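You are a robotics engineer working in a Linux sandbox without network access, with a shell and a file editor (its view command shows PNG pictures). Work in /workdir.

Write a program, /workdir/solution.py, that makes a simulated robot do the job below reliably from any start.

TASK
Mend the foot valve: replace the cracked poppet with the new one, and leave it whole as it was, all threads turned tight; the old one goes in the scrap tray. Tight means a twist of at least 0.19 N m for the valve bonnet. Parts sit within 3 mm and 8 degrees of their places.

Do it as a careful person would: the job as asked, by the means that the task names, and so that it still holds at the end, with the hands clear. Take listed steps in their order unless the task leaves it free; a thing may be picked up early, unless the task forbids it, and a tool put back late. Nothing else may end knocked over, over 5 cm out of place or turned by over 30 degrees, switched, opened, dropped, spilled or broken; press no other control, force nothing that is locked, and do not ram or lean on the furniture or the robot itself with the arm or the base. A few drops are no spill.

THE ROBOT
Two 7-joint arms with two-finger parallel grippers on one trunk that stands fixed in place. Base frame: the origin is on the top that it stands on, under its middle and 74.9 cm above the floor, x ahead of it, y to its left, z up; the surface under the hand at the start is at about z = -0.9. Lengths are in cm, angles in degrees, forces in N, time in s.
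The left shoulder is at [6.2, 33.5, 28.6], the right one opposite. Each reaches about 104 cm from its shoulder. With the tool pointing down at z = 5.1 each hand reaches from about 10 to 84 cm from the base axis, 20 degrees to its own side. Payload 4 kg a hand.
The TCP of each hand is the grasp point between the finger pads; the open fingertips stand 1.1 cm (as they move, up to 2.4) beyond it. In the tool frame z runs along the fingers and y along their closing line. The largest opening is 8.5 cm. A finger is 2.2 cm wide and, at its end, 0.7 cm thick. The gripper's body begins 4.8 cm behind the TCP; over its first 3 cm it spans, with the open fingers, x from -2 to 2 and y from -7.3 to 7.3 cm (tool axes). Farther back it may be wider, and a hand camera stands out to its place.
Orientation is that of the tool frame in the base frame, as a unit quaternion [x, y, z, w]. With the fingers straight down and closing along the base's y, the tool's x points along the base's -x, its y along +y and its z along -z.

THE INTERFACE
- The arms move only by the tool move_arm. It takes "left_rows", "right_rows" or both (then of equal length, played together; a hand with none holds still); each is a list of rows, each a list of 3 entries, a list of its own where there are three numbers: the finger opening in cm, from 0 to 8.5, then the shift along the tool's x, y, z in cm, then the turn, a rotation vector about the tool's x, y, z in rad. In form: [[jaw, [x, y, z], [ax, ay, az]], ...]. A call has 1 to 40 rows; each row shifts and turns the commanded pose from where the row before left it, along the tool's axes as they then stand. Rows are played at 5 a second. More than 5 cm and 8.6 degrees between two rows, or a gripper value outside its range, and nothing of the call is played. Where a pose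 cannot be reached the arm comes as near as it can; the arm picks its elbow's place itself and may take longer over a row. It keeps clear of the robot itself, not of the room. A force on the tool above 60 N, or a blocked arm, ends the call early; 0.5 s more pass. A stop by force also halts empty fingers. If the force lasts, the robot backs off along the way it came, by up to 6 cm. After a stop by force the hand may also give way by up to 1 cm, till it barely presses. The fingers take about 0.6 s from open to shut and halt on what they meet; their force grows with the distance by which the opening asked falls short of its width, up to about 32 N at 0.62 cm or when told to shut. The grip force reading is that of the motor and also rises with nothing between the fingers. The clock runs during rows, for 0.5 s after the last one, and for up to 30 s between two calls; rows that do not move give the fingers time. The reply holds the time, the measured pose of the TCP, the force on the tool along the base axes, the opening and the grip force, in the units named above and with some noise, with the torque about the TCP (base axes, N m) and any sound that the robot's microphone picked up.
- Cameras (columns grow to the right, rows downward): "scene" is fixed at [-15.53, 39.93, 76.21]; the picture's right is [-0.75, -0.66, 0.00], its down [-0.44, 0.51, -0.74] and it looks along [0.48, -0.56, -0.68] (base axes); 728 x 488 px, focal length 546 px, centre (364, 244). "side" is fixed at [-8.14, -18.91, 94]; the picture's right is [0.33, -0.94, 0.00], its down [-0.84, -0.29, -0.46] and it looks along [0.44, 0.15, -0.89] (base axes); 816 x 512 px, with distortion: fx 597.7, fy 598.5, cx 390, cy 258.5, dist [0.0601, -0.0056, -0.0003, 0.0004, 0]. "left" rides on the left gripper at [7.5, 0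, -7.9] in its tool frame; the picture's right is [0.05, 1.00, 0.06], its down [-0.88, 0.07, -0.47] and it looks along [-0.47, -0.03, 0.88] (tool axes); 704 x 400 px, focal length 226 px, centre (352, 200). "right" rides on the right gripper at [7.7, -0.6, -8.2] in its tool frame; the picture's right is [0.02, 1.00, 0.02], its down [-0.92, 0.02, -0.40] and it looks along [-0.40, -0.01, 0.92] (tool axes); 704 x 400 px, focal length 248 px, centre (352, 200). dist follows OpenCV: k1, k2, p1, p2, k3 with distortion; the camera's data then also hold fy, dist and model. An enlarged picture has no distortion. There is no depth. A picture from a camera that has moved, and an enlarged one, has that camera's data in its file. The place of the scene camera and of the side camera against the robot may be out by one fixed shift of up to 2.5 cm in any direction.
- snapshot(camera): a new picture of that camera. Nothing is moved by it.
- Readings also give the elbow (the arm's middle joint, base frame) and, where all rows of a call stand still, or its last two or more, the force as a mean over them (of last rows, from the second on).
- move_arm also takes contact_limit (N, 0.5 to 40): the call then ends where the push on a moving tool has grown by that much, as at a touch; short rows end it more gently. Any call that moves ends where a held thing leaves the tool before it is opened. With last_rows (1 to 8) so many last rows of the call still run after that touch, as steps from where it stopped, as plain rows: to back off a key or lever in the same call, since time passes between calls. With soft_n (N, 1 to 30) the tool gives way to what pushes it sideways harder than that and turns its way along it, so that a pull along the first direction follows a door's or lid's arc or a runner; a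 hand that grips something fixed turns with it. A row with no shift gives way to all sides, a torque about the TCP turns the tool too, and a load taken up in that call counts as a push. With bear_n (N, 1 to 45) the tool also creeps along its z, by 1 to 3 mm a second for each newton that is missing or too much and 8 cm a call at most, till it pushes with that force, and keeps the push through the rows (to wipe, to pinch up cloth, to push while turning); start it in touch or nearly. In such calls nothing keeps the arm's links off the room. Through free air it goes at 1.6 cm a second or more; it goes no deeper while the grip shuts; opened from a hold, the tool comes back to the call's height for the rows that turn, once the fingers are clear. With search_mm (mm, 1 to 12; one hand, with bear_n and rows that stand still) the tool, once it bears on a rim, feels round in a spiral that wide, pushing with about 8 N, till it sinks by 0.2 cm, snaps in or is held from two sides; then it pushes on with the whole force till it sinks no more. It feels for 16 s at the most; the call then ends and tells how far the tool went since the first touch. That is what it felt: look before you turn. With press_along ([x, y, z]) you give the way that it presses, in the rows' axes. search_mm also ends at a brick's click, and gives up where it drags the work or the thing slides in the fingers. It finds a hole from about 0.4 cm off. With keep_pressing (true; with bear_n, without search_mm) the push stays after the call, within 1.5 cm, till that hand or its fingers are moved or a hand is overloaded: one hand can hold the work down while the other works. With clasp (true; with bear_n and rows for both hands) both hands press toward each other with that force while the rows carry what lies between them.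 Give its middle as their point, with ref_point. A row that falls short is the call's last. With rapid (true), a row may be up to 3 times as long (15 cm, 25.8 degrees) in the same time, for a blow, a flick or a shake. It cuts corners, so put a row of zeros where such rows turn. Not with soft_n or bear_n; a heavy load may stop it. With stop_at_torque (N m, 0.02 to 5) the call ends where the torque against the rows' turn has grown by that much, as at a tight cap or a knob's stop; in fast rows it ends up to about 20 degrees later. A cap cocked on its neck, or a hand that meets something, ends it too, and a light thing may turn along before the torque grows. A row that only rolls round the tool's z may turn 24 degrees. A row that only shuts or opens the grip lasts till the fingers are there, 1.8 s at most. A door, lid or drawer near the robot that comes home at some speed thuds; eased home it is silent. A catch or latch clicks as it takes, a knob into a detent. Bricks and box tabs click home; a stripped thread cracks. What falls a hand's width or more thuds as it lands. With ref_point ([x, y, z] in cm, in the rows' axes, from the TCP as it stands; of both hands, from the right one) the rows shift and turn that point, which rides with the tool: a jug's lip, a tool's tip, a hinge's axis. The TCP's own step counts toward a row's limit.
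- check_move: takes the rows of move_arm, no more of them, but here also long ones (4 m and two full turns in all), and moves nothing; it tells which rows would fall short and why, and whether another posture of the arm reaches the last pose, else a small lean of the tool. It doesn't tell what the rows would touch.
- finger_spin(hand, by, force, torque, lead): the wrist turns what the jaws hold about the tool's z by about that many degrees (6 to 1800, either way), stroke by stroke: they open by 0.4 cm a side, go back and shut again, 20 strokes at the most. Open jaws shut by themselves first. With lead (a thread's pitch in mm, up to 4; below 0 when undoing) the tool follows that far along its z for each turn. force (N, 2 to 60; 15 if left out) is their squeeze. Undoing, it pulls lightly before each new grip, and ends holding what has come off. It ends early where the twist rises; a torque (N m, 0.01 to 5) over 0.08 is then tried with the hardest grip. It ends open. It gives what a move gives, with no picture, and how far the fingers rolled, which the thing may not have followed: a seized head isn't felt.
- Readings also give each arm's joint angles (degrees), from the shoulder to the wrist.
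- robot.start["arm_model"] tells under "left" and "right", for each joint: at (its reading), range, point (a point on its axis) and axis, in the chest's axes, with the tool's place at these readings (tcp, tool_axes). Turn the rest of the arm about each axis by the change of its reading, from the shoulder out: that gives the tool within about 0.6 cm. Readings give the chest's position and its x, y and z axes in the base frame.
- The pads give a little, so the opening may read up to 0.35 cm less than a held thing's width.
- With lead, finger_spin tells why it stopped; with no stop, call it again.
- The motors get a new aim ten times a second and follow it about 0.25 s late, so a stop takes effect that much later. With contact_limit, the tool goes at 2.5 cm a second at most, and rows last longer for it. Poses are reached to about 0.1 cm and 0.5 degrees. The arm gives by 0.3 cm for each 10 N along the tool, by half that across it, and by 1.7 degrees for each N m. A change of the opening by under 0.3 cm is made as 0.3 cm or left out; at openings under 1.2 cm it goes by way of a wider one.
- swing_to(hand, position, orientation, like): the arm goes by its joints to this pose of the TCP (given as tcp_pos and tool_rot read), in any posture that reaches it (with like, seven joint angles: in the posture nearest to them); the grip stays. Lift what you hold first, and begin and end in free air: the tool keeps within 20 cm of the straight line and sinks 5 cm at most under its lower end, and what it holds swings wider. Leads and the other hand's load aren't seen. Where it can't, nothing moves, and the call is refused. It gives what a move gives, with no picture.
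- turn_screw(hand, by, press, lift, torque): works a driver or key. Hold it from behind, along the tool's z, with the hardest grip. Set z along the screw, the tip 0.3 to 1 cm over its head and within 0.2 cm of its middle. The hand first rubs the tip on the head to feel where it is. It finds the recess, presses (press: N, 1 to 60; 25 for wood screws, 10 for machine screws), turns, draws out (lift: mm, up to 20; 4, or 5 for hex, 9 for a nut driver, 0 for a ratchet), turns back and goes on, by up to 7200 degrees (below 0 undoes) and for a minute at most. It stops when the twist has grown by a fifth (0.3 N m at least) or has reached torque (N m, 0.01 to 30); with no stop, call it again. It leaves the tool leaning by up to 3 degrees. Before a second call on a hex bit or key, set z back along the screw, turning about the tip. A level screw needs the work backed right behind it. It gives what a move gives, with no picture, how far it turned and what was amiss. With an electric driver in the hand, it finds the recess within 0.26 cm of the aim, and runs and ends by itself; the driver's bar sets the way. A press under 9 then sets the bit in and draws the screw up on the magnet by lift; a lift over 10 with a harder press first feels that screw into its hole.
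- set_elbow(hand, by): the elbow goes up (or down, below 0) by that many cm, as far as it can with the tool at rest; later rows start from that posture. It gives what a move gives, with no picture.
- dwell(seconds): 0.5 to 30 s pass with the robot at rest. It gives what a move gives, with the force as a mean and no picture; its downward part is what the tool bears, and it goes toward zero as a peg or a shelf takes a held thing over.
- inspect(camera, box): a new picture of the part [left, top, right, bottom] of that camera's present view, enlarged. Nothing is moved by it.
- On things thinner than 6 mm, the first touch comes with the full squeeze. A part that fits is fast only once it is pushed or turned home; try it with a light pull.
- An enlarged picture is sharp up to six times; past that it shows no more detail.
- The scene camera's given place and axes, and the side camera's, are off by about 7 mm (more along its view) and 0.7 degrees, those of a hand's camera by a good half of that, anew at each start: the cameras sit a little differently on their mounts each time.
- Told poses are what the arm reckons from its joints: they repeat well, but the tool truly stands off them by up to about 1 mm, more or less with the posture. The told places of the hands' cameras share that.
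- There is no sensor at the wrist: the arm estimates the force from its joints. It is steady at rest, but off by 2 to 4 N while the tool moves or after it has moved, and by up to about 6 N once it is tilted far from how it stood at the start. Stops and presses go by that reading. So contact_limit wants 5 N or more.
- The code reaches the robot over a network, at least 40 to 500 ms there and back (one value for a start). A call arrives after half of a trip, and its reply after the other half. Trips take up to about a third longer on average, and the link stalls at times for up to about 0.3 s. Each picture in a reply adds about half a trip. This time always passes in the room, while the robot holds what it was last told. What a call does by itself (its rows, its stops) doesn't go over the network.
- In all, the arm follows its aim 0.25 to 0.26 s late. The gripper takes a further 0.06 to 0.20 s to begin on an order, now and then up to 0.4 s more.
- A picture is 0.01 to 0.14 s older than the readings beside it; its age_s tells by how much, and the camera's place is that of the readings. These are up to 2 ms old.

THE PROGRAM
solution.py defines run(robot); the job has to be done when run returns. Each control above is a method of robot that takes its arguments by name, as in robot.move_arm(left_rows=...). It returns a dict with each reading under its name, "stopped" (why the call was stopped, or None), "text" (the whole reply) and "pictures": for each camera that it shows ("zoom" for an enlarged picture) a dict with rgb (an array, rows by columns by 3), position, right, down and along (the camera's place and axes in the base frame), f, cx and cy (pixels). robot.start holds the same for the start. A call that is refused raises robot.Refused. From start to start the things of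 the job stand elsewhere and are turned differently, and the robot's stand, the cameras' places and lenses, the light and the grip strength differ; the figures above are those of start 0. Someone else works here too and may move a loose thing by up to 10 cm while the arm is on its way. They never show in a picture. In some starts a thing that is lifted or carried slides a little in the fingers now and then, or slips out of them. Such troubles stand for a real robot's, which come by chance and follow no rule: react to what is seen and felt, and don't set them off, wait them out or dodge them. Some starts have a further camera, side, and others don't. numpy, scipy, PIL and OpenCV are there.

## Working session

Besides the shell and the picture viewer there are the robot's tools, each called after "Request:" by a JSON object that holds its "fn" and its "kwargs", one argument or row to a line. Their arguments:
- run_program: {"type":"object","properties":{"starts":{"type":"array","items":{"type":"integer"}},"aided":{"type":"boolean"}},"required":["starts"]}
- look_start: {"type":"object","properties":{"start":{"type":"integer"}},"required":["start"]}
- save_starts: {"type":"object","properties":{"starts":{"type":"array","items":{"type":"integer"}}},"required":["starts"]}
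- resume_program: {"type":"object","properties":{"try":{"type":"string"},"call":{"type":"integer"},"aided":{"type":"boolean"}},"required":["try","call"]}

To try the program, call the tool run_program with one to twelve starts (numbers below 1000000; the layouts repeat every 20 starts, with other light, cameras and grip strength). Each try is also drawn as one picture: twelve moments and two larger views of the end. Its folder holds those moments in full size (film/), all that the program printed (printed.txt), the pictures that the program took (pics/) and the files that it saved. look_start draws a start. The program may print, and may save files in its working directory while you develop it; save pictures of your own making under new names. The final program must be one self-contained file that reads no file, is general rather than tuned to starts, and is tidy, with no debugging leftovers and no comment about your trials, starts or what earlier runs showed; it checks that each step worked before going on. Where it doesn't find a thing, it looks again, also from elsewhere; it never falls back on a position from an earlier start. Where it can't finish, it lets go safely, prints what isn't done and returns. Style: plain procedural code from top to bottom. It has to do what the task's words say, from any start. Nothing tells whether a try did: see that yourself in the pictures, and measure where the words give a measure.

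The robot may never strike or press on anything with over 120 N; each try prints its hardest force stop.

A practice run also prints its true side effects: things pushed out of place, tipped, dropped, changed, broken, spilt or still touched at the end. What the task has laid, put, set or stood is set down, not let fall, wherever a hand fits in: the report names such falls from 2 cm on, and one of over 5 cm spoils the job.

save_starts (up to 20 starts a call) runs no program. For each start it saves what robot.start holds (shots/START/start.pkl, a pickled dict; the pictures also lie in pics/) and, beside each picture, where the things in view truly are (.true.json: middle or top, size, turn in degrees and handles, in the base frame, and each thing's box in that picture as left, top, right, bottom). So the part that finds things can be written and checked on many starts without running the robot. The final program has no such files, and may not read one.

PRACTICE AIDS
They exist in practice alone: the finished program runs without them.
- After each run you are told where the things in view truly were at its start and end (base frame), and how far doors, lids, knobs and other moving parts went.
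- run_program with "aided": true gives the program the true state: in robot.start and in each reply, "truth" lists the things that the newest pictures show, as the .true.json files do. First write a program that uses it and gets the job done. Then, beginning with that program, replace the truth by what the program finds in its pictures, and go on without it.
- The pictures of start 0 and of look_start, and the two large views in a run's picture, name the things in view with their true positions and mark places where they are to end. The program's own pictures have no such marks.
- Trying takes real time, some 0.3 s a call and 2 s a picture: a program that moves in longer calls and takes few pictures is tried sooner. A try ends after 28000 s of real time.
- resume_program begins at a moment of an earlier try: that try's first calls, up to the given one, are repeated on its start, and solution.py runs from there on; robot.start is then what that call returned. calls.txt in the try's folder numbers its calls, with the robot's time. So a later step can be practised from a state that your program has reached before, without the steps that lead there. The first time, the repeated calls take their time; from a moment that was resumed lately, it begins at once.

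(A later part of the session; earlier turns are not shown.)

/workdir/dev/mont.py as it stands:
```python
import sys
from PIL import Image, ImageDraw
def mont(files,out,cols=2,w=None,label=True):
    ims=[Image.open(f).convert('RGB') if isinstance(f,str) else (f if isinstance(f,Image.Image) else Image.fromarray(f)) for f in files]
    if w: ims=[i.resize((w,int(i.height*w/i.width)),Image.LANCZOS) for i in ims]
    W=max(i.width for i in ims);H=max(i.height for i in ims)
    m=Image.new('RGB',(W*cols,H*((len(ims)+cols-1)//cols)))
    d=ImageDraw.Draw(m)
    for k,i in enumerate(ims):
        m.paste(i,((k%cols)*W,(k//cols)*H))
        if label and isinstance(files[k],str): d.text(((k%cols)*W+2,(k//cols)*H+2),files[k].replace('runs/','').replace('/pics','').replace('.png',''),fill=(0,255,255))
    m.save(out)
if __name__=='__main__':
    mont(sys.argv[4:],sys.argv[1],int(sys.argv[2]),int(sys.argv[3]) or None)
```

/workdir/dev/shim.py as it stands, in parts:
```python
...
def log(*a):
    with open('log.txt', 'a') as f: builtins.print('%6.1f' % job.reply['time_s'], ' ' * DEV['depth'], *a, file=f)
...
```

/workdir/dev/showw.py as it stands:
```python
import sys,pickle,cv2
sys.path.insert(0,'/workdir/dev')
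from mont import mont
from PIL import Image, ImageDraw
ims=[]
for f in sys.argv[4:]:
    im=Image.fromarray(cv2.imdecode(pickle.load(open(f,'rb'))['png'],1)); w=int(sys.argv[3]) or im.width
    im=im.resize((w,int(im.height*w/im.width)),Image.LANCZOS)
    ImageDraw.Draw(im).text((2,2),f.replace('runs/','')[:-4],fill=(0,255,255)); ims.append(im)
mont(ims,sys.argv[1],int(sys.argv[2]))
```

Request:
{"fn": "run_program", "kwargs": {
  "starts": [300,302,305,306,309,310,312,313,314,315,316,301]
}}

```text
start 300: the program ran to its end; ended at 776 s after 383 calls; force stops 0; side effects: none; picture: runs/024_start300/film.png
truly, at the start (base frame, cm): new poppet middle [31.7, 0.0, 2.5], turned 153.0 degrees; stem guide middle [23.5, -7.7, 8.6], turned -87.0 degrees; valve bonnet middle [23.5, -7.7, 8.6], turned -87.0 degrees; cracked poppet middle [23.5, -7.7, 6.0], turned -87.0 degrees; scrap tray top [19.9, 13.5, -0.5], turned -99.0 degrees; leaflet middle [48.5, -2.6, 12.7], turned -86.0 degrees; poppet block middle [31.5, -22.1, 2.4], turned -98.0 degrees; check valve carton middle [50.9, 35.7, 5.4], turned -116.0 degrees; scrap tray middle [19.9, 13.5, 0.6], turned -99.0 degrees; float arm carton middle [59.7, -42.6, 5.4], turned -25.0 degrees
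truly, at the end (base frame, cm): new poppet middle [23.5, -7.7, 6.0], turned 154.0 degrees; stem guide middle [23.5, -7.7, 8.6], turned -87.0 degrees; valve bonnet middle [23.5, -7.7, 8.6], turned -76.0 degrees; cracked poppet middle [19.9, 13.8, 2.9], turned -87.0 degrees; scrap tray top [19.9, 13.5, -0.5], turned -99.0 degrees; coupling carton middle [35.5, -65.7, 9.8], turned -116.0 degrees; check valve carton middle [50.9, 35.7, 5.4], turned -116.0 degrees
773 The valve is mended.

start 302: the program ran to its end; ended at 808 s after 396 calls; force stops 0; side effects: none; picture: runs/024_start302/film.png
truly, at the start (base frame, cm): new poppet middle [19.4, 12.0, 4.0], turned 83.0 degrees; stem guide middle [22.9, 6.6, 9.4], turned -89.0 degrees; valve bonnet middle [22.9, 6.6, 9.4], turned -89.0 degrees; cracked poppet middle [22.9, 6.6, 6.7], turned -89.0 degrees; scrap tray top [18.6, 32.2, 0.1], turned -90.0 degrees; check valve carton middle [47.4, 42.6, 10.2], turned -147.0 degrees; leaflet middle [48.6, 0.6, 13.0], turned -89.0 degrees; suction hose coil middle [31.0, 67.8, 3.6], turned -54.0 degrees; poppet block middle [20.4, -13.1, 0.8], turned -88.0 degrees; scrap tray middle [18.6, 32.2, 1.2], turned -90.0 degrees
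truly, at the end (base frame, cm): new poppet middle [22.8, 6.7, 6.7], turned 87.0 degrees; stem guide middle [22.8, 6.7, 9.4], turned -89.0 degrees; valve bonnet middle [22.9, 6.6, 9.4], turned -61.0 degrees; cracked poppet middle [19.0, 31.1, 3.6], turned -89.0 degrees; scrap tray top [18.6, 32.2, 0.1], turned -90.0 degrees; coupling carton middle [31.5, -57.8, 6.1], turned -48.0 degrees; check valve carton middle [47.4, 42.6, 10.2], turned -147.0 degrees; float arm carton middle [55.3, -34.2, 6.1], turned -84.0 degrees
805 The valve is mended.

start 305: the program ran to its end; ended at 1052 s after 485 calls; force stops 0; side effects: none; picture: runs/024_start305/film.png
truly, at the start (base frame, cm): new poppet middle [39.5, -25.0, 3.0], turned 159.0 degrees; stem guide middle [27.2, -8.4, 9.3], turned -96.0 degrees; valve bonnet middle [27.2, -8.4, 9.3], turned -96.0 degrees; cracked poppet middle [27.2, -8.4, 6.5], turned -96.0 degrees; scrap tray top [20.4, 14.9, -0.2], turned -77.0 degrees; leaflet middle [59.7, -6.4, 12.2], turned -109.0 degrees; poppet block middle [37.3, -18.6, 0.5], turned -63.0 degrees; float arm carton middle [52.0, -49.4, 8.2], turned 41.0 degrees; scrap tray middle [20.4, 14.9, 0.9], turned -77.0 degrees
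truly, at the end (base frame, cm): new poppet middle [27.2, -8.4, 6.5], turned 160.0 degrees; stem guide middle [27.1, -8.4, 9.3], turned -96.0 degrees; valve bonnet middle [27.2, -8.4, 9.3], turned -78.0 degrees; cracked poppet middle [20.0, 15.0, 3.4], turned -96.0 degrees; scrap tray top [20.4, 14.9, -0.2], turned -77.0 degrees; coupling carton middle [27.9, -68.1, 10.4], turned -128.0 degrees; float arm carton middle [52.0, -49.4, 8.2], turned 41.0 degrees; check valve carton middle [61.5, 30.6, 5.9], turned -111.0 degrees; suction hose coil middle [43.0, 51.0, 2.9], turned -145.0 degrees
1048 The valve is mended.

start 306: the program ran to its end; ended at 819 s after 425 calls; force stops 0; side effects: none; picture: runs/024_start306/film.png
truly, at the start (base frame, cm): new poppet middle [4.6, 10.6, 2.8], turned 45.0 degrees; stem guide middle [14.3, 4.2, 8.8], turned -87.0 degrees; valve bonnet middle [14.3, 4.2, 8.8], turned -87.0 degrees; scrap tray top [28.0, 24.5, -0.2], turned -92.0 degrees; check valve carton middle [46.0, 45.4, 5.3], turned -116.0 degrees; leaflet middle [48.0, 4.5, 11.7], turned -78.0 degrees; scrap tray middle [28.0, 24.5, 0.9], turned -92.0 degrees; suction hose coil middle [18.3, 69.2, 3.0], turned -62.0 degrees
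truly, at the end (base frame, cm): new poppet middle [14.3, 4.2, 6.1], turned 38.0 degrees; stem guide middle [14.3, 4.3, 8.8], turned -88.0 degrees; valve bonnet middle [14.3, 4.2, 8.8], turned -119.0 degrees; cracked poppet middle [30.0, 23.1, 3.2], turned -87.0 degrees; scrap tray top [28.0, 24.5, -0.2], turned -92.0 degrees; coupling carton middle [25.7, -57.5, 5.3], turned -138.0 degrees; check valve carton middle [46.0, 45.4, 5.3], turned -116.0 degrees; float arm carton middle [45.1, -32.7, 5.3], turned -104.0 degrees; scrap tray middle [28.0, 24.5, 0.9], turned -92.0 degrees; leaflet middle [48.0, 4.5, 11.7], turned -78.0 degrees
404 Trying again: stopped in row 1 (right hand): the held thing left the tool; the commanded pose is now the measured one
817 The valve is mended.

start 309: the program ran to its end; ended at 1203 s after 528 calls; force stops 0; side effects: none; picture: runs/024_start309/film.png
truly, at the start (base frame, cm): new poppet middle [23.9, -22.9, 2.9], turned -103.0 degrees; stem guide middle [15.2, -26.3, 9.1], turned -94.0 degrees; valve bonnet middle [15.2, -26.3, 9.1], turned -94.0 degrees; scrap tray top [20.2, -5.0, -0.2], turned -93.0 degrees; check valve carton middle [49.4, 14.8, 5.5], turned -152.0 degrees; leaflet middle [46.3, -28.0, 13.0], turned -87.0 degrees; scrap tray middle [20.2, -5.0, 0.9], turned -93.0 degrees; float arm carton middle [46.4, -67.8, 5.5], turned -104.0 degrees; poppet block middle [26.2, -37.9, 2.8], turned -80.0 degrees
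truly, at the end (base frame, cm): new poppet middle [15.2, -26.3, 6.4], turned -132.0 degrees; stem guide middle [15.1, -26.3, 9.1], turned -101.0 degrees; valve bonnet middle [15.2, -26.3, 9.1], turned -26.0 degrees; cracked poppet middle [21.1, -5.0, 3.3], turned -94.0 degrees; scrap tray top [20.2, -5.0, -0.2], turned -93.0 degrees; leaflet middle [46.3, -28.0, 13.0], turned -87.0 degrees; suction hose coil middle [31.7, 34.3, 2.8], turned 31.0 degrees; poppet block middle [26.2, -37.9, 2.8], turned -80.0 degrees
318 Trying again: the left hand can't set the bonnet down there
561 Trying again: stopped in row 17 (left hand): the held thing left the tool; the commanded pose is now the measured one
1199 The valve is mended.

start 310: the program ran to its end; ended at 1179 s after 514 calls; force stops 0; side effects: none; picture: runs/024_start310/film.png
truly, at the start (base frame, cm): 
truly, at the end (base frame, cm): 
540 Trying again: the left hand can't get round the new poppet
621 Trying again: the left hand finds no way
662 Trying again: the left hand can't get round the new poppet
836 Trying again: the spring isn't where it should be
1176 The valve is mended.

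start 312: the program ran to its end; ended at 789 s after 393 calls; force stops 0; side effects: none; picture: runs/024_start312/film.png
truly, at the start (base frame, cm): new poppet middle [15.9, -5.2, 3.0], turned -90.0 degrees; valve bonnet middle [24.7, -7.8, 9.0], turned -89.0 degrees; scrap tray top [13.9, 12.2, -0.1], turned -70.0 degrees; leaflet middle [51.1, -11.3, 13.7], turned -101.0 degrees; check valve carton middle [54.2, 34.4, 5.4], turned -84.0 degrees; poppet block middle [32.9, -17.0, 0.6], turned -104.0 degrees
truly, at the end (base frame, cm): new poppet middle [24.7, -7.9, 6.4], turned -88.0 degrees; valve bonnet middle [24.7, -7.8, 9.0], turned -38.0 degrees; cracked poppet middle [14.0, 12.0, 3.3], turned -89.0 degrees; scrap tray top [13.9, 12.2, -0.1], turned -70.0 degrees; check valve carton middle [54.2, 34.4, 5.4], turned -84.0 degrees; coupling carton middle [30.8, -71.0, 5.4], turned -114.0 degrees
247 Trying again: stopped in row 2 (right hand): the held thing left the tool; the commanded pose is now the measured one
786 The valve is mended.

start 313: the program ran to its end; ended at 727 s after 364 calls; force stops 0; side effects: none; picture: runs/024_start313/film.png
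truly, at the start (base frame, cm): new poppet middle [10.4, 2.4, 3.4], turned 66.0 degrees; valve bonnet middle [19.5, 8.7, 9.6], turned -85.0 degrees; scrap tray top [22.2, 30.2, 0.3], turned -98.0 degrees; leaflet middle [49.2, 9.2, 13.4], turned -90.0 degrees; check valve carton middle [48.8, 48.1, 6.4], turned -111.0 degrees; poppet block middle [20.3, -7.6, 3.3], turned 89.0 degrees; scrap tray middle [22.2, 30.2, 1.4], turned -98.0 degrees
truly, at the end (base frame, cm): new poppet middle [19.4, 8.7, 6.9], turned 67.0 degrees; valve bonnet middle [19.5, 8.7, 9.6], turned -94.0 degrees; cracked poppet middle [22.2, 30.0, 3.8], turned -86.0 degrees; scrap tray top [22.2, 30.2, 0.3], turned -98.0 degrees; coupling carton middle [33.2, -54.5, 6.4], turned -66.0 degrees; float arm carton middle [52.9, -31.7, 11.0], turned -122.0 degrees; leaflet middle [49.2, 9.2, 13.4], turned -90.0 degrees; check valve carton middle [48.8, 48.1, 6.4], turned -111.0 degrees; scrap tray middle [22.2, 30.2, 1.4], turned -98.0 degrees
725 The valve is mended.

start 314: the program ran to its end; ended at 861 s after 648 calls; force stops 0; side effects: none; picture: runs/024_start314/film.png
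truly, at the start (base frame, cm): new poppet middle [12.4, -26.7, 2.7], turned -165.0 degrees; stem guide middle [25.4, -3.8, 8.9], turned -94.0 degrees; valve bonnet middle [25.4, -3.8, 8.9], turned -94.0 degrees; scrap tray top [27.6, 20.4, -0.3], turned -100.0 degrees; leaflet middle [50.6, -2.2, 12.5], turned -89.0 degrees; scrap tray middle [27.6, 20.4, 0.8], turned -100.0 degrees; check valve carton middle [58.2, 37.3, 5.6], turned -57.0 degrees; poppet block middle [19.8, -18.5, 0.3], turned -75.0 degrees
truly, at the end (base frame, cm): new poppet middle [12.4, -26.7, 2.7], turned -165.0 degrees; stem guide middle [24.2, -2.7, 9.3], turned 121.0 degrees; valve bonnet middle [23.6, -2.2, 9.8], turned 179.0 degrees; scrap tray top [27.6, 20.4, -0.3], turned -100.0 degrees; suction hose coil middle [40.0, 55.5, 2.7], turned 118.0 degrees; float arm carton middle [52.0, -38.6, 5.6], turned -76.0 degrees
280 Trying again: the bonnet isn't where it should be
847 Stopping: the bonnet can't be found. Not done: take off the bonnet, take off the stem guide, take off the spring, take off the spacer, scrap the cracked poppet, fit the new poppet, fit the spacer,

start 315: the program ran to its end; ended at 817 s after 363 calls; force stops 0; side effects: none; picture: runs/024_start315/film.png
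truly, at the start (base frame, cm): new poppet middle [17.9, -6.3, 3.5], turned -144.0 degrees; valve bonnet middle [18.2, -13.2, 9.0], turned -84.0 degrees; scrap tray top [20.3, 10.9, -0.4], turned -90.0 degrees; float arm carton middle [47.8, -52.7, 9.7], turned -30.0 degrees; leaflet middle [49.5, -10.0, 13.4], turned -91.0 degrees; coupling carton middle [30.1, -77.0, 8.1], turned 150.0 degrees; check valve carton middle [42.9, 27.5, 9.7], turned -83.0 degrees; poppet block middle [22.9, -29.0, 0.3], turned -41.0 degrees
truly, at the end (base frame, cm): new poppet middle [18.2, -13.2, 6.2], turned -143.0 degrees; valve bonnet middle [18.2, -13.2, 9.0], turned -46.0 degrees; cracked poppet middle [21.0, 11.0, 3.1], turned -84.0 degrees; scrap tray top [20.3, 10.9, -0.4], turned -90.0 degrees; check valve carton middle [42.9, 27.5, 9.7], turned -83.0 degrees; float arm carton middle [47.8, -52.7, 9.7], turned -30.0 degrees; coupling carton middle [30.1, -77.0, 8.1], turned 150.0 degrees; suction hose coil middle [28.0, 49.0, 3.1], turned 71.0 degrees; poppet block middle [22.9, -29.0, 0.3], turned -41.0 degrees
812 The valve is mended.

start 316: the program ran to its end; ended at 874 s after 434 calls; force stops 0; side effects: none; picture: runs/024_start316/film.png
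truly, at the start (base frame, cm): new poppet middle [9.1, -14.2, 3.4], turned 64.0 degrees; valve bonnet middle [17.7, -19.5, 9.6], turned -84.0 degrees; scrap tray top [19.7, 3.6, 0.3], turned -66.0 degrees; float arm carton middle [55.2, -51.0, 5.8], turned -76.0 degrees; leaflet middle [41.8, -20.8, 12.8], turned -78.0 degrees; check valve carton middle [48.4, 24.5, 10.7], turned -97.0 degrees
truly, at the end (base frame, cm): 
512 Trying again: stopped in row 3 (left hand): the held thing left the tool; the commanded pose is now the measured one
870 The valve is mended.

start 301: the program ran to its end; ended at 992 s after 436 calls; force stops 0; side effects: none; picture: runs/024_start301/film.png
truly, at the start (base frame, cm): new poppet middle [18.4, -15.2, 3.2], turned 137.0 degrees; valve bonnet middle [25.3, 2.3, 9.5], turned -86.0 degrees; scrap tray top [21.9, 19.3, 0.0], turned -100.0 degrees; leaflet middle [47.1, 6.3, 12.4], turned -89.0 degrees; poppet block middle [29.8, -12.5, 0.7], turned -99.0 degrees; float arm carton middle [62.8, -38.4, 10.1], turned -80.0 degrees; scrap tray middle [21.9, 19.3, 1.1], turned -100.0 degrees
truly, at the end (base frame, cm): new poppet middle [25.3, 2.2, 6.7], turned 137.0 degrees; valve bonnet middle [25.3, 2.3, 9.5], turned -46.0 degrees; cracked poppet middle [22.0, 20.0, 3.6], turned -84.0 degrees; scrap tray top [21.9, 19.3, 0.0], turned -100.0 degrees; coupling carton middle [44.6, -60.0, 5.2], turned -118.0 degrees; leaflet middle [47.1, 6.3, 12.4], turned -89.0 degrees
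573 Trying again: the spacer isn't where it should be
988 The valve is mended.
```

```bash
cd /workdir; grep -n "unscrew" runs/024_start314/log.txt; awk '$1>255 && $1<310' runs/024_start314/log.txt | cut -c1-220
```

```text
117: 141.2   > unscrew hold(right h90 l0 s0 tcp[25.32 -3.83 13.3 ] foot[ 0.    0.   -9.24])
 258.7    . move r 7 12 [25.32, -3.86, 14.86] h135/l0 F [-0.5, -0.7, -4.5] Mz -0.13 o 2.84 j [37, 20, -24, 117, 11, 44, 66] ez 68 right joints allow a turn about the tool's z of: [310.0, -180.0]
 261.4   . move r 7 14 [25.32, -3.8, 16.79] h135/l0 F [-0.8, -2.3, 3.9] Mz 0.01 o 0.0 j [36, 18, -25, 115, 10, 48, 67] ez 68 right joints allow a turn about the tool's z of: [300.0, -180.0] stopped in row 7 (right hand):
 263.5   . move r 6 14 [25.27, -3.82, 17.7] h135/l0 F [0.7, -2.4, -0.3] Mz -0.04 o 0.0 j [36, 17, -25, 114, 9, 49, 68] ez 68 right joints allow a turn about the tool's z of: [300.0, -180.0]
 265.2   . move r 3  [25.29, -3.86, 20.94] h135/l-0 F [-1.6, -0.4, -1.7] Mz -0.03 o 0.0 j [34, 14, -26, 111, 7, 55, 71] ez 69 right joints allow a turn about the tool's z of: [260.0, -170.0]
 266.4  > put_down bench
 266.4   . move r 11  [15.09, 9.08, 20.75] h90/l0 F [-0.1, -0.9, 0.8] Mz 0.02 o 0.0 j [61, 24, -22, 97, 10, 61, 2] ez 67 right joints allow a turn about the tool's z of: [220.0, -230.0]
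 269.8   . move r 18 9 [14.99, 9.05, 11.94] h90/l-0 F [-0.2, 0.0, 0.5] Mz 0.01 o 0.0 j [63, 31, -20, 105, 14, 45, -1] ez 64 right joints allow a turn about the tool's z of: [220.0, -220.0]
 274.0   > lower hold(right h90 l0 s0 tcp[25.32 -3.83 13.3 ] foot[ 0.    0.   -9.24]) {cost=1.93 tcp=[15.    9.    8.51] turn=h90/l-0 place={foot=[15.    9.   -0.73] axis=[0. 0. 1.]}}
 274.0    . move r 30 6 [14.96, 9.01, 7.43] h90/l0 F [-0.1, -1.7, -0.3] Mz 0.05 o 0.0 j [65, 36, -17, 107, 17, 39, -3] ez 62 right joints allow a turn about the tool's z of: [230.0, -220.0]
 280.5  PRINT Trying again: the bonnet isn't where it should be
 280.5  > back_off
 280.5   . move r 1  [14.98, 9.03, 7.45] h90/l0 F [-0.6, -1.3, -0.3] Mz 0.05 o 3.88 j [65, 36, -17, 107, 17, 39, -3] ez 62 right joints allow a turn about the tool's z of: [230.0, -220.0]
 281.7   . move r 14 20 [14.97, 9.06, 14.04] h90/l0 F [-1.3, -0.9, -1.5] Mz -0.09 o 3.88 j [63, 29, -20, 103, 13, 49, 0] ez 65 right joints allow a turn about the tool's z of: [220.0, -220.0]
 285.1  > hunt bonnet
 285.1   . move r 21  [29.83, -48.12, 39.99] h-0/l0 F [-0.7, 0.5, -0.5] Mz 0.11 o 3.88 j [11, -7, 38, 94, 4, 91, 25] ez 70 right joints allow a turn about the tool's z of: [200.0, -210.0]
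 290.0   . move l 12  [25.99, 13.97, 38.05] h0/l-0 F [-1.3, 0.4, 0.5] Mz 0.2 o 8.52 j [40, -5, -2, 97, 0, 87, -43] ez 70 left joints allow a turn about the tool's z of: [220.0, -130.0]
 293.7   look w034_hunt.pkl [15.    9.   -0.73]
 293.7   look w035_hunt.pkl [24.   -6.    5.01]
 293.7   = best_fit [view] bonnet {foot=[24.   -6.    0.07] axis=[0. 0. 1.] score=0.41} -> {foot=[21.05 -9.    1.11] axis=[0.31 0.28 0.91] score=0.50} cpu 0.4 
 293.7   = is_it [view] bonnet {foot=[21.05 -9.    1.11] axis=[0.31 0.28 0.91] score=0.50} -> True cpu 0.0 
 293.7   > close_views bonnet {foot=[21.05 -9.    1.11] axis=[0.31 0.28 0.91] score=0.50}
 293.7    . move l 11  [22.46, -7.73, 15.58] h0/l0 F [-1.1, 0.1, 1.1] Mz 0.04 o 6.04 j [62, 27, -8, 100, 4, 52, -72] ez 65 left joints allow a turn about the tool's z of: [300.0, -150.0]
 299.0    look w036_close_views.pkl [22.55 -7.64  5.61]
 299.0    . move l 14  [22.57, -7.56, 15.64] h-90/l-0 F [-2.1, 1.0, -0.2] Mz 0.19 o 6.04 j [46, 30, -31, 100, 19, 53, 4] ez 64 left joints allow a turn about the tool's z of: [210.0, -240.0]
 302.7    look w037_close_views.pkl [22.55 -7.64  5.61]
 302.7   = close_views -> [view, view] cpu 0.2 
 302.7   = best_fit [view, view] bonnet {foot=[21.05 -9.    1.11] axis=[0.31 0.28 0.91] score=0.50} -> {foot=[25.48 -0.92  4.79] axis=[-0.11 -0.93  0.34] score=0.22} cpu 3.4 
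 302.7   = is_it [view, view] bonnet {foot=[25.48 -0.92  4.79] axis=[-0.11 -0.93  0.34] score=0.22} -> False cpu 0.0 
 302.7   . move l 14  [25.99, 14.08, 37.98] h-0/l0 F [-1.3, -0.4, 0.5] Mz 0.01 o 8.52 j [26, -5, -14, 97, -1, 87, -40] ez 70 left joints allow a turn about the tool's z of: [220.0, -130.0]
```

View /workdir/runs/024_start314/film.png

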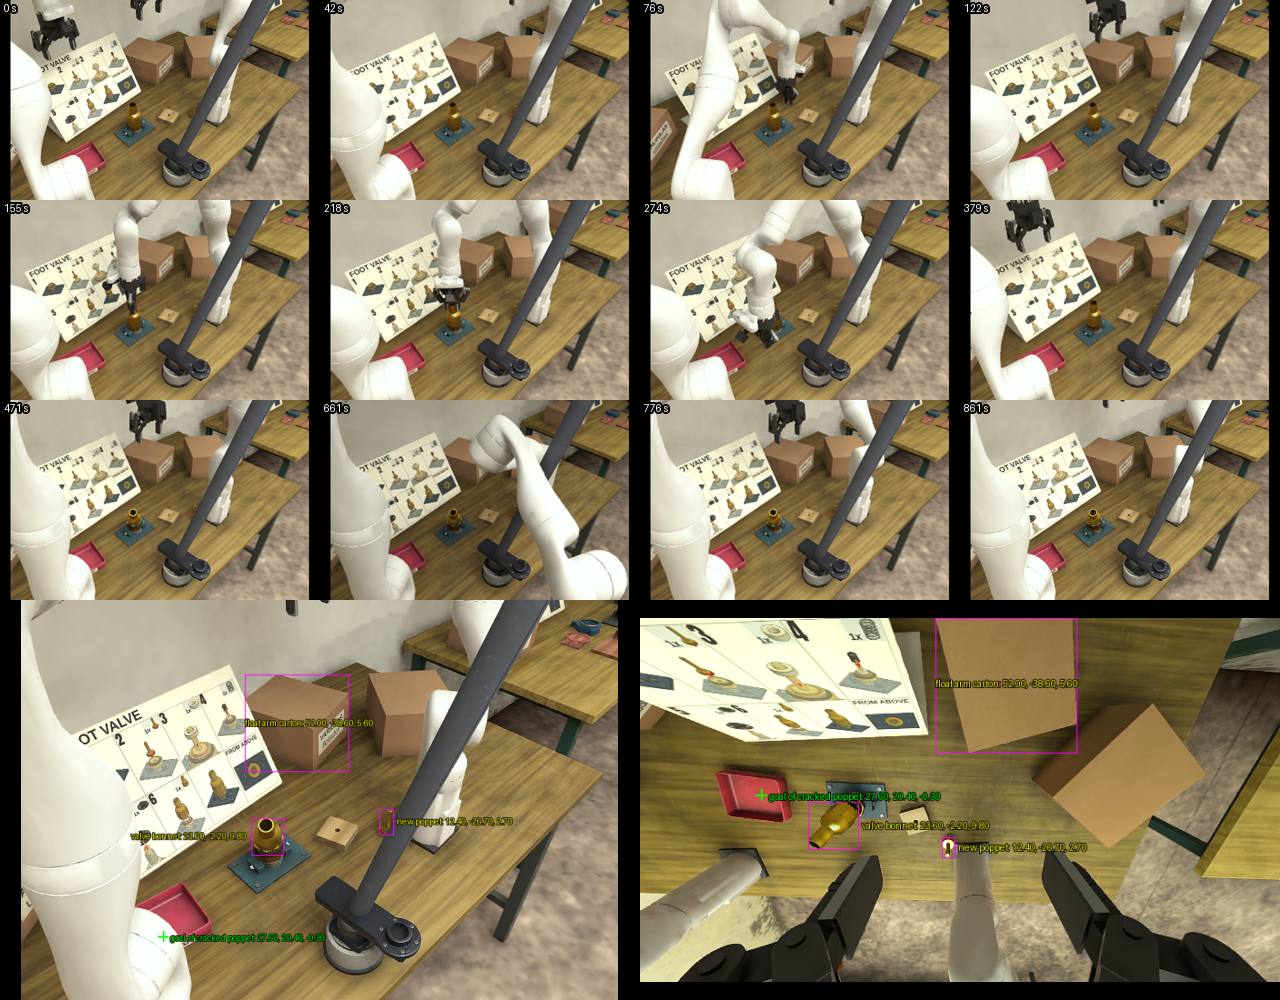

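```bash
cd /workdir && grep -n "^ 261.4" runs/024_start314/log.txt | cut -c200-700; grep -h "left the tool" runs/024_*/log.txt | grep -v PRINT | cut -c1-90,190-600; grep -n "best_fit \[view, view\]" runs/024_start314/log.txt | cut -c1-220; python dev/showw.py /tmp/a.png 3 620 runs/024_start314/w03[5-7]*.pkl $(ls runs/024_start314/w*close_views.pkl | tail -3)
```

```text
ed in row 7 (right hand): TOUCH
 404.0   . move r 6  [4.67, 10.54, 8.78] h30/l0 F [0.8, 0.1, -1.7] Mz -0.11 o 0.0 j [66, 3opped in row 1 (right hand): the held thing left the tool; the commanded pose is now the measured one
 556.6   . move l 31  [21.93, -25.99, 26.35] h-75/l-0 F [0.4, -1.2, 0.3] Mz -0.04 o 0.0 j  heard: thud stopped in row 17 (left hand): the held thing left the tool; the commanded pose is now the measured one
 246.0   . move r 2  [24.78, -7.76, 20.82] h120/l0 F [-1.2, -1.1, -1.9] Mz -0.41 o 0.0 j [ stopped in row 2 (right hand): the held thing left the tool; the commanded pose is now the measured one
 510.9    . move l 28 6 [17.41, -19.52, 12.84] h-60/l-0 F [-1.7, -1.1, 3.2] Mz -0.25 o 0.0.0] stopped in row 3 (left hand): the held thing left the tool; the commanded pose is now the measured one
107: 128.9   = best_fit [view, view] new poppet {foot=[ 12.32 -26.88  -0.75] axis=[-0. -0.  1.] score=0.83} -> {foot=[ 12.33 -26.74  -0.6 ] axis=[0. 0. 1.] score=0.79} cpu 4.7 
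202: 302.7   = best_fit [view, view] bonnet {foot=[21.05 -9.    1.11] axis=[0.31 0.28 0.91] score=0.50} -> {foot=[25.48 -0.92  4.79] axis=[-0.11 -0.93  0.34] score=0.22} cpu 3.4 
229: 324.8   = best_fit [view, view] bonnet {foot=[ 22.25 -12.46  -1.07] axis=[0.11 0.46 0.88] score=0.61} -> {foot=[24.34 -9.44  0.78] axis=[-0. -0.  1.] score=0.24} cpu 3.2 
346: 369.9   = best_fit [view, view] bonnet {foot=[17.4  -9.31 -1.35] axis=[0.32 0.29 0.9 ] score=0.57} -> {foot=[18.53 -4.05  4.87] axis=[ 0.22 -0.94  0.26] score=0.21} cpu 3.3 
399: 412.8   = best_fit [view, view] bonnet {foot=[21.79 -4.14  0.74] axis=[ 0.08 -0.01  1.  ] score=0.56} -> {foot=[24.94 -4.57  3.2 ] axis=[-0.22  0.37  0.9 ] score=0.25} cpu 2.9 
512: 462.0   = best_fit [view, view] bonnet {foot=[-11.26  16.8    2.5 ] axis=[-0.34 -0.94 -0.08] score=0.68} -> {foot=[-18.13  11.9    3.21] axis=[ 0.99 -0.08 -0.09] score=0.16} cpu 3.3 
531: 487.4   = best_fit [view, view] bonnet {foot=[-13.1   17.59   2.32] axis=[-0.35 -0.93 -0.08] score=0.69} -> {foot=[-9.   14.99  2.41] axis=[-0.68 -0.68  0.29] score=0.21} cpu 2.9 
550: 511.9   = best_fit [view, view] bonnet {foot=[-21.4   19.56   2.59] axis=[-0.33 -0.94 -0.08] score=0.52} -> {foot=[-17.41  17.15   2.65] axis=[-0.66 -0.68  0.31] score=0.20} cpu 3.0 
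565: 536.4   = best_fit [view, view] bonnet {foot=[-15.55  17.14   2.47] axis=[-0.33 -0.94 -0.07] score=0.61} -> {foot=[-11.59  15.01   2.97] axis=[-0.66 -0.69  0.3 ] score=0.16} cpu 2.9 
583: 561.9   = best_fit [view, view] bonnet {foot=[-17.13  18.75   2.54] axis=[-0.33 -0.94 -0.09] score=0.73} -> {foot=[-12.97  16.53   3.29] axis=[-0.68 -0.67  0.29] score=0.21} cpu 3.0 
604: 587.4   = best_fit [view, view] bonnet {foot=[-21.04  19.48   2.44] axis=[-0.33 -0.94 -0.08] score=0.62} -> {foot=[-17.14  17.22   2.55] axis=[-0.66 -0.68  0.31] score=0.20} cpu 3.0 
626: 613.7   = best_fit [view, view] bonnet {foot=[-28.49  11.45   1.55] axis=[0.33 0.94 0.08] score=0.58} -> {foot=[-21.8   19.57   3.31] axis=[-0.67 -0.68  0.29] score=0.15} cpu 3.2 
646: 643.9   = best_fit [view, view] bonnet {foot=[-32.56  12.99   1.78] axis=[0.33 0.94 0.08] score=0.57} -> {foot=[-25.29  20.17   2.9 ] axis=[-0.68 -0.68  0.29] score=0.16} cpu 2.8 
663: 669.1   = best_fit [view, view] bonnet {foot=[-24.64  21.36   2.56] axis=[-0.34 -0.94 -0.08] score=0.64} -> {foot=[-20.83  19.22   2.52] axis=[-0.64 -0.7   0.3 ] score=0.15} cpu 3.0 
736: 717.0   = best_fit [view, view] bonnet {foot=[-17.34  18.06   2.44] axis=[-0.32 -0.94 -0.09] score=0.62} -> {foot=[-13.31  15.7    2.52] axis=[-0.67 -0.68  0.31] score=0.21} cpu 3.3 
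809: 766.0   = best_fit [view, view] bonnet {foot=[-29.07  11.9    1.82] axis=[0.34 0.94 0.08] score=0.58} -> {foot=[-25.94  17.52   3.62] axis=[-0.94 -0.    0.33] score=0.06} cpu 3.1 
```

View /tmp/a.png

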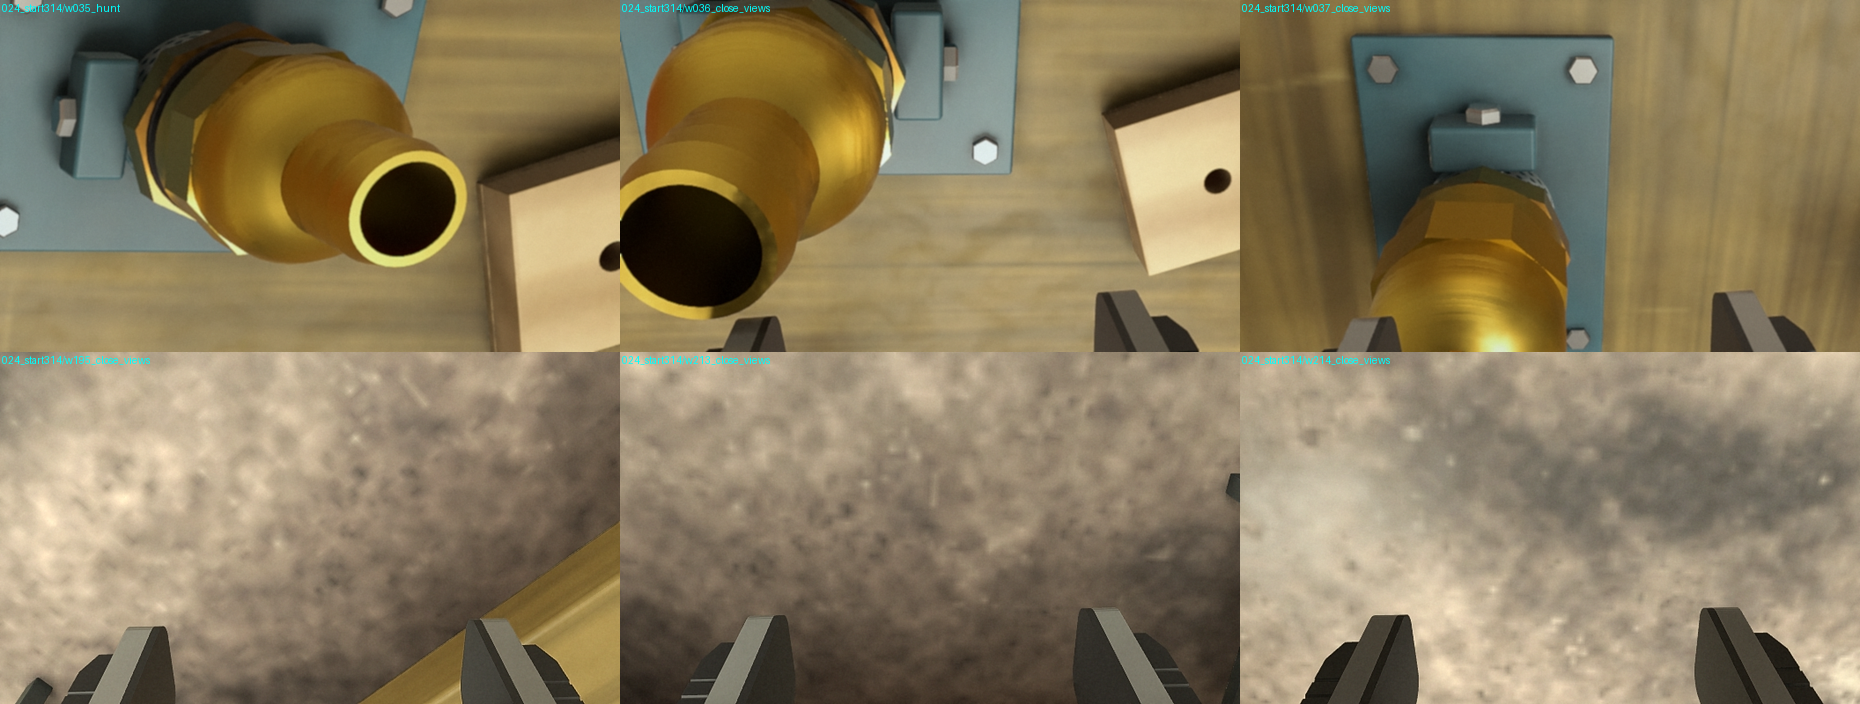

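```bash
cd /workdir && sed -i 's/text = \[l for l in r\[.text.\].split(.\\n.) if not l.startswith((.left_., .right_., .chest., .time_s.))\]/text = [l for l in r["text"].split("\\n") if not l.startswith(("left_", "right_", "chest", "time_s", "left joints", "right joints"))]/' dev/shim.py && grep -n "text = " dev/shim.py; cat > dev/t.sh <<'EOF'
#!/bin/bash
# t.sh run t0 t1 [width]
awk -v a=$2 -v b=$3 '$1>=a && $1<=b' /workdir/runs/$1/log.txt | sed -E 's/(left|right) joints allow a turn about the tool.s z of: \[[^]]*\]//g; s/ +/ /g' | cut -c1-${4:-190}
EOF
chmod +x dev/t.sh; dev/t.sh 024_start309 280 345; echo; dev/t.sh 024_start310 505 545
```

```text
65:            text = [l for l in r["text"].split("\n") if not l.startswith(("left_", "right_", "chest", "time_s", "left joints", "right joints"))]
 280.8 . move l 11 [15.25, -26.22, 13.96] h60/l0 F [0.9, -3.1, -0.2] Mz 0.02 o 2.85 j [75, 48, -12, 65, 9, 67, -147] ez 56 
 283.8 . move l 7 12 [15.26, -26.21, 14.0] h60/l0 F [1.6, -1.7, 1.0] Mz 0.0 o 2.85 j [75, 48, -12, 65, 9, 67, -146] ez 56 stopped in row 7 (left hand): TOUCH
 285.9 . move l 1 [15.24, -26.21, 14.01] h60/l0 F [1.7, -2.4, 1.4] Mz -0.05 o 4.03 j [75, 48, -12, 65, 9, 67, -146] ez 56 
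 287.1 . move l 12 [15.2, -26.22, 13.97] h-23/l-0 F [-0.2, -1.6, -0.1] Mz -0.09 o 4.03 j [67, 51, -31, 64, 25, 71, -73] ez 55 left hand out of reach, approached as far as the arm can: row 12
 290.2 . move l 1 [15.15, -26.27, 13.96] h-24/l-0 F [0.3, -3.9, 0.4] Mz -0.11 o 2.96 j [67, 51, -31, 64, 25, 71, -73] ez 54 
 291.5 . move l 11 [15.3, -26.23, 13.97] h60/l0 F [-0.5, -0.9, -1.6] Mz -0.13 o 2.85 j [75, 48, -11, 65, 9, 67, -146] ez 56 
 295.2 . move l 7 12 [15.23, -26.26, 15.08] h60/l0 F [1.8, -1.1, -4.8] Mz -0.16 o 2.85 j [75, 47, -11, 64, 8, 68, -146] ez 57 
 298.1 . move l 7 14 [15.2, -26.25, 18.1] h60/l-0 F [0.9, -1.4, -5.4] Mz -0.1 o 2.85 j [75, 46, -11, 60, 8, 74, -146] ez 57 
 300.3 . move l 2 [15.25, -26.22, 21.03] h61/l0 F [1.2, -1.2, -4.7] Mz -0.23 o 2.85 j [76, 44, -11, 58, 8, 77, -146] ez 58 
 301.5 > put_down bench
 301.5 . move l 20 [27.15, 11.93, 21.02] h-15/l0 F [-0.1, -1.7, -3.7] Mz -0.11 o 2.85 j [25, 7, -21, 119, 3, 54, -33] ez 70 
 306.8 . move l 18 9 [26.98, 11.89, 12.26] h-15/l-0 F [0.4, -1.6, -4.4] Mz -0.05 o 2.85 j [28, 17, -19, 128, 9, 35, -39] ez 68 
 311.1 > lower hold(left h15 l0 s0 tcp[ 15.22 -26.27 13.44] foot[ 0. 0. -9.24]) {cost=3.97 tcp=[27. 12. 8.67] turn=h-15/l0 place={foot=[27. 12. -0.58] axis=[ 0. -0. 1.]}}
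 311.1 . move l 1 [27.03, 12.0, 12.24] h-15/l0 F [1.2, -1.6, -3.7] Mz -0.04 o 2.85 j [29, 17, -19, 128, 10, 35, -40] ez 68 
 312.1 . move l 31 6 [26.94, 12.04, 10.97] h-15/l-0 F [1.3, -0.8, -3.0] Mz 0.01 o 2.85 j [30, 19, -18, 129, 11, 32, -42] ez 68 stopped in row 12 (left hand): TOUCH
 315.2 . move l 23 6 [26.92, 12.04, 10.96] h-15/l-0 F [1.6, -0.8, -2.9] Mz 0.0 o 2.85 j [30, 19, -17, 129, 11, 32, -42] ez 68 stopped in row 3 (left hand): TOUCH
 316.6 . move l 1 [26.97, 11.97, 11.6] h-15/l0 F [0.3, -2.2, -5.1] Mz -0.14 o 2.85 j [29, 18, -18, 128, 10, 33, -40] ez 68 
 317.5 = lower -> False cpu 0.0 
 317.5 PRINT Trying again: the left hand can't set the bonnet down there
 317.5 > back_off
 317.5 . move l 19 20 [27.02, 12.08, 21.12] h-15/l0 F [0.2, -1.7, -5.3] Mz -0.15 o 2.85 j [25, 6, -21, 119, 2, 54, -33] ez 70 
 322.1 > put_down bench
 322.1 . move l 10 [31.5, 7.44, 20.94] h-75/l0 F [1.0, -1.6, -3.4] Mz 0.02 o 2.85 j [21, 16, -29, 109, 9, 56, 19] ez 69 
 325.3 . move l 18 9 [31.43, 7.5, 12.07] h-75/l0 F [1.2, -1.2, -3.7] Mz -0.08 o 2.85 j [25, 25, -25, 117, 16, 40, 13] ez 66 
 329.6 > lower hold(left h15 l0 s0 tcp[ 15.22 -26.27 13.44] foot[ 0. 0. -9.24]) {cost=4.68 tcp=[31.5 7.5 8.67] turn=h-75/l0 place={foot=[31.5 7.5 -0.58] axis=[ 0. -0. 1.]}}
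 329.6 . move l 1 [31.6, 7.41, 12.22] h-75/l0 F [-0.5, -1.6, -4.4] Mz 0.01 o 2.85 j [25, 25, -25, 117, 16, 41, 13] ez 66 
 330.6 . move l 1 [31.49, 7.59, 12.02] h-75/l-0 F [0.6, -1.0, -5.5] Mz -0.06 o 2.85 j [25, 25, -25, 118, 16, 39, 13] ez 66 
 331.5 . move l 1 [31.44, 7.44, 12.04] h-75/l0 F [-0.4, -1.4, -4.6] Mz -0.07 o 2.85 j [25, 25, -25, 117, 16, 40, 13] ez 66 
 332.5 . move l 30 6 [31.46, 7.51, 10.99] h-75/l0 F [1.1, -0.4, -2.0] Mz 0.03 o 2.85 j [26, 26, -24, 118, 17, 38, 12] ez 66 stopped in row 9 (left hand): TOUCH
 335.0 . move l 23 6 [31.46, 7.51, 10.99] h-75/l-0 F [1.2, 0.2, -3.4] Mz -0.01 o 2.85 j [26, 26, -24, 118, 17, 38, 12] ez 66 stopped in row 4 (left hand): TOUCH
 336.5 look w029_lower.pkl [31.5 7.5 4.36]
 336.5 = lower -> True cpu 0.1 
 336.5 . move l 1 [31.52, 7.42, 10.98] h-75/l-0 F [-1.0, -1.4, 0.2] Mz -0.04 o 4.45 j [26, 26, -24, 118, 17, 38, 12] ez 66 
 338.1 . move l 2 [31.45, 7.42, 12.76] h-75/l-0 F [0.6, -2.1, 0.2] Mz -0.07 o 4.45 j [25, 24, -26, 117, 15, 41, 13] ez 67 
 339.2 look w030_put_down.pkl [31.46 7.51 4.36]
 339.2 refine bonnet 1 {foot=[31.43 7.55 -0.58] axis=[0. 0. 1.] score=0.75} moved [-0.03 0.04 -0. ]
 339.2 = locate left bonnet {foot=[31.46 7.51 -0.58] axis=[ 0. -0. 1.]} 1.20 -> {foot=[31.43 7.55 -0.58] axis=[0. 0. 1.] score=0.75} cpu 0.1 
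 339.2 > pick_up stem guide bench
 339.2 = best_hold stem guide bench -> hold(left h-15 l0 s0 tcp[ 15.22 -26.28 11.42] foot[ 0. 0. -3.]) cpu 0.5 strain 3.4
 339.2 . move l 24 [15.39, -26.24, 14.24] h-15/l0 F [0.4, -1.9, 0.9] Mz 0.06 o 3.52 j [72, 48, -17, 64, 14, 69, -74] ez 56 

 506.3 > lower hold(left h-37 l5 s108 tcp[ 4.13 -8.51 2.37] foot[ 4.73 0. -0.29]) {cost=45.19 tcp=[29.11 50.39 2.38] turn=h-45/l5 place={foot=[32.43 47.07 1.68] axis=[-0.69 0.69 -0.22]}}
 506.3 . move l 1 [29.18, 50.41, 5.95] h-45/l5 F [0.1, -1.8, -1.7] Mz -0.06 o 1.15 j [-17, 26, 18, 134, -10, 21, 89] ez 66 
 507.4 . move l 1 [29.03, 50.32, 5.88] h-45/l5 F [1.4, -1.0, -0.5] Mz -0.06 o 1.15 j [-16, 27, 19, 134, -10, 21, 88] ez 66 
 508.4 . move l 1 [29.21, 50.41, 5.97] h-45/l5 F [0.8, -0.9, -1.4] Mz -0.09 o 1.15 j [-16, 26, 19, 134, -9, 21, 88] ez 65 
 509.4 . move l 31 6 [29.12, 50.49, 2.34] h-45/l5 F [1.6, -1.8, -0.8] Mz 0.06 o 1.15 j [-21, 33, 14, 135, -12, 13, 90] ez 63 stopped in row 26 (left hand): TOUCH
 515.5 . move l 7 6 [29.12, 50.49, 2.34] h-45/l5 F [1.5, -1.2, -1.4] Mz 0.04 o 1.15 j [-21, 33, 14, 135, -12, 13, 90] ez 63 stopped in row 3 (left hand): TOUCH
 517.0 = lower -> True cpu 0.0 
 517.0 . move l 1 [29.12, 50.49, 2.34] h-45/l5 F [1.7, -1.2, -1.8] Mz 0.04 o 2.55 j [-21, 33, 14, 135, -12, 13, 90] ez 63 
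 518.4 . move l 5 [29.09, 50.48, 7.18] h-45/l5 F [0.7, -1.9, -1.0] Mz -0.16 o 2.55 j [-16, 24, 20, 133, -7, 24, 87] ez 66 
 520.2 look w035_put_down.pkl [30.01 49.6 0.89]
 520.2 refine new poppet 1 {foot=[32.43 47.18 1.65] axis=[-0.69 0.69 -0.22] score=0.65} moved [-0.01 0.01 -0.03]
 520.2 = locate left new poppet {foot=[32.44 47.17 1.68] axis=[-0.69 0.69 -0.22]} 1.20 -> {foot=[32.43 47.18 1.65] axis=[-0.69 0.69 -0.22] score=0.65} cpu 0.0 
 520.2 > pick_up new poppet valve
 520.2 = best_hold new poppet valve -> hold(left h-45 l-50 s53 tcp[27.71 51.87 2.1 ] foot[ 3.93 0. -5.38]) cpu 0.2 strain 2.5
 520.2 . move l 17 [27.71, 51.84, 14.48] h-45/l-50 F [-1.5, -2.9, 1.6] Mz 0.14 o 2.55 j [-60, 37, 30, 123, -50, 78, 173] ez 61 
 525.9 . move l 15 9 [27.64, 51.86, 7.13] h-45/l-50 F [-0.5, -4.1, 0.3] Mz 0.02 o 2.55 j [-83, 45, -1, 123, -46, 56, 169] ez 57 
 529.8 look w036_pick_up.pkl [29.99 49.61 0.86]
 529.8 refine new poppet 1 {foot=[32.4 47.14 1.72] axis=[-0.69 0.69 -0.22] score=0.59} moved [-0.03 0.05 0.07]
 529.8 = locate left new poppet {foot=[32.43 47.18 1.65] axis=[-0.69 0.69 -0.22] score=0.65} 1.20 -> {foot=[32.4 47.14 1.72] axis=[-0.69 0.69 -0.22] score=0.59} cpu 0.1 
 529.8 . move l 1 [27.64, 51.86, 7.15] h-45/l-50 F [-0.3, -4.3, 1.0] Mz -0.01 o 2.55 j [-84, 45, -2, 123, -45, 55, 168] ez 57 
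 531.4 . move l 1 [27.67, 51.87, 7.28] h-45/l-50 F [-0.2, -3.3, 1.6] Mz -0.01 o 2.55 j [-86, 45, -4, 123, -44, 54, 167] ez 58 
 532.4 . move l 1 [27.74, 51.71, 7.19] h-45/l-50 F [0.0, -4.3, -0.1] Mz 0.1 o 2.55 j [-87, 46, -6, 124, -44, 53, 166] ez 57 
 533.4 . move l 15 7 [27.63, 51.8, 3.82] h-44/l-50 F [-0.7, -2.6, 1.7] Mz 0.05 o 2.55 j [-97, 53, -20, 122, -34, 42, 158] ez 53 stopped in row 12 (left hand): TOUCH
 536.7 . move l 9 7 [27.59, 51.87, 3.64] h-44/l-49 F [-0.7, -3.4, 1.7] Mz 0.28 o 2.55 j [-99, 54, -23, 123, -32, 40, 156] ez 53 stopped in row 4 (left hand): TOUCH
 538.4 . move l 8 7 [27.58, 51.76, 3.66] h-45/l-50 F [-1.2, -4.7, 1.2] Mz 0.35 o 2.55 j [-99, 54, -23, 123, -31, 40, 155] ez 53 stopped in row 2 (left hand): TOUCH
 539.7 PRINT Trying again: the left hand can't get round the new poppet
 539.7 > back_off
 539.7 . move l 22 20 [27.63, 51.82, 14.56] h-45/l-50 F [-0.7, -3.3, -0.2] Mz 0.02 o 2.55 j [-101, 37, -25, 122, -31, 56, 146] ez 62 
 544.9 > hunt new poppet
 544.9 . move l 11 [26.08, 48.09, 38.08] h0/l0 F [0.9, -2.0, -0.2] Mz -0.3 o 8.51 j [-111, -15, -53, 99, -12, 90, 59] ez 68 
```

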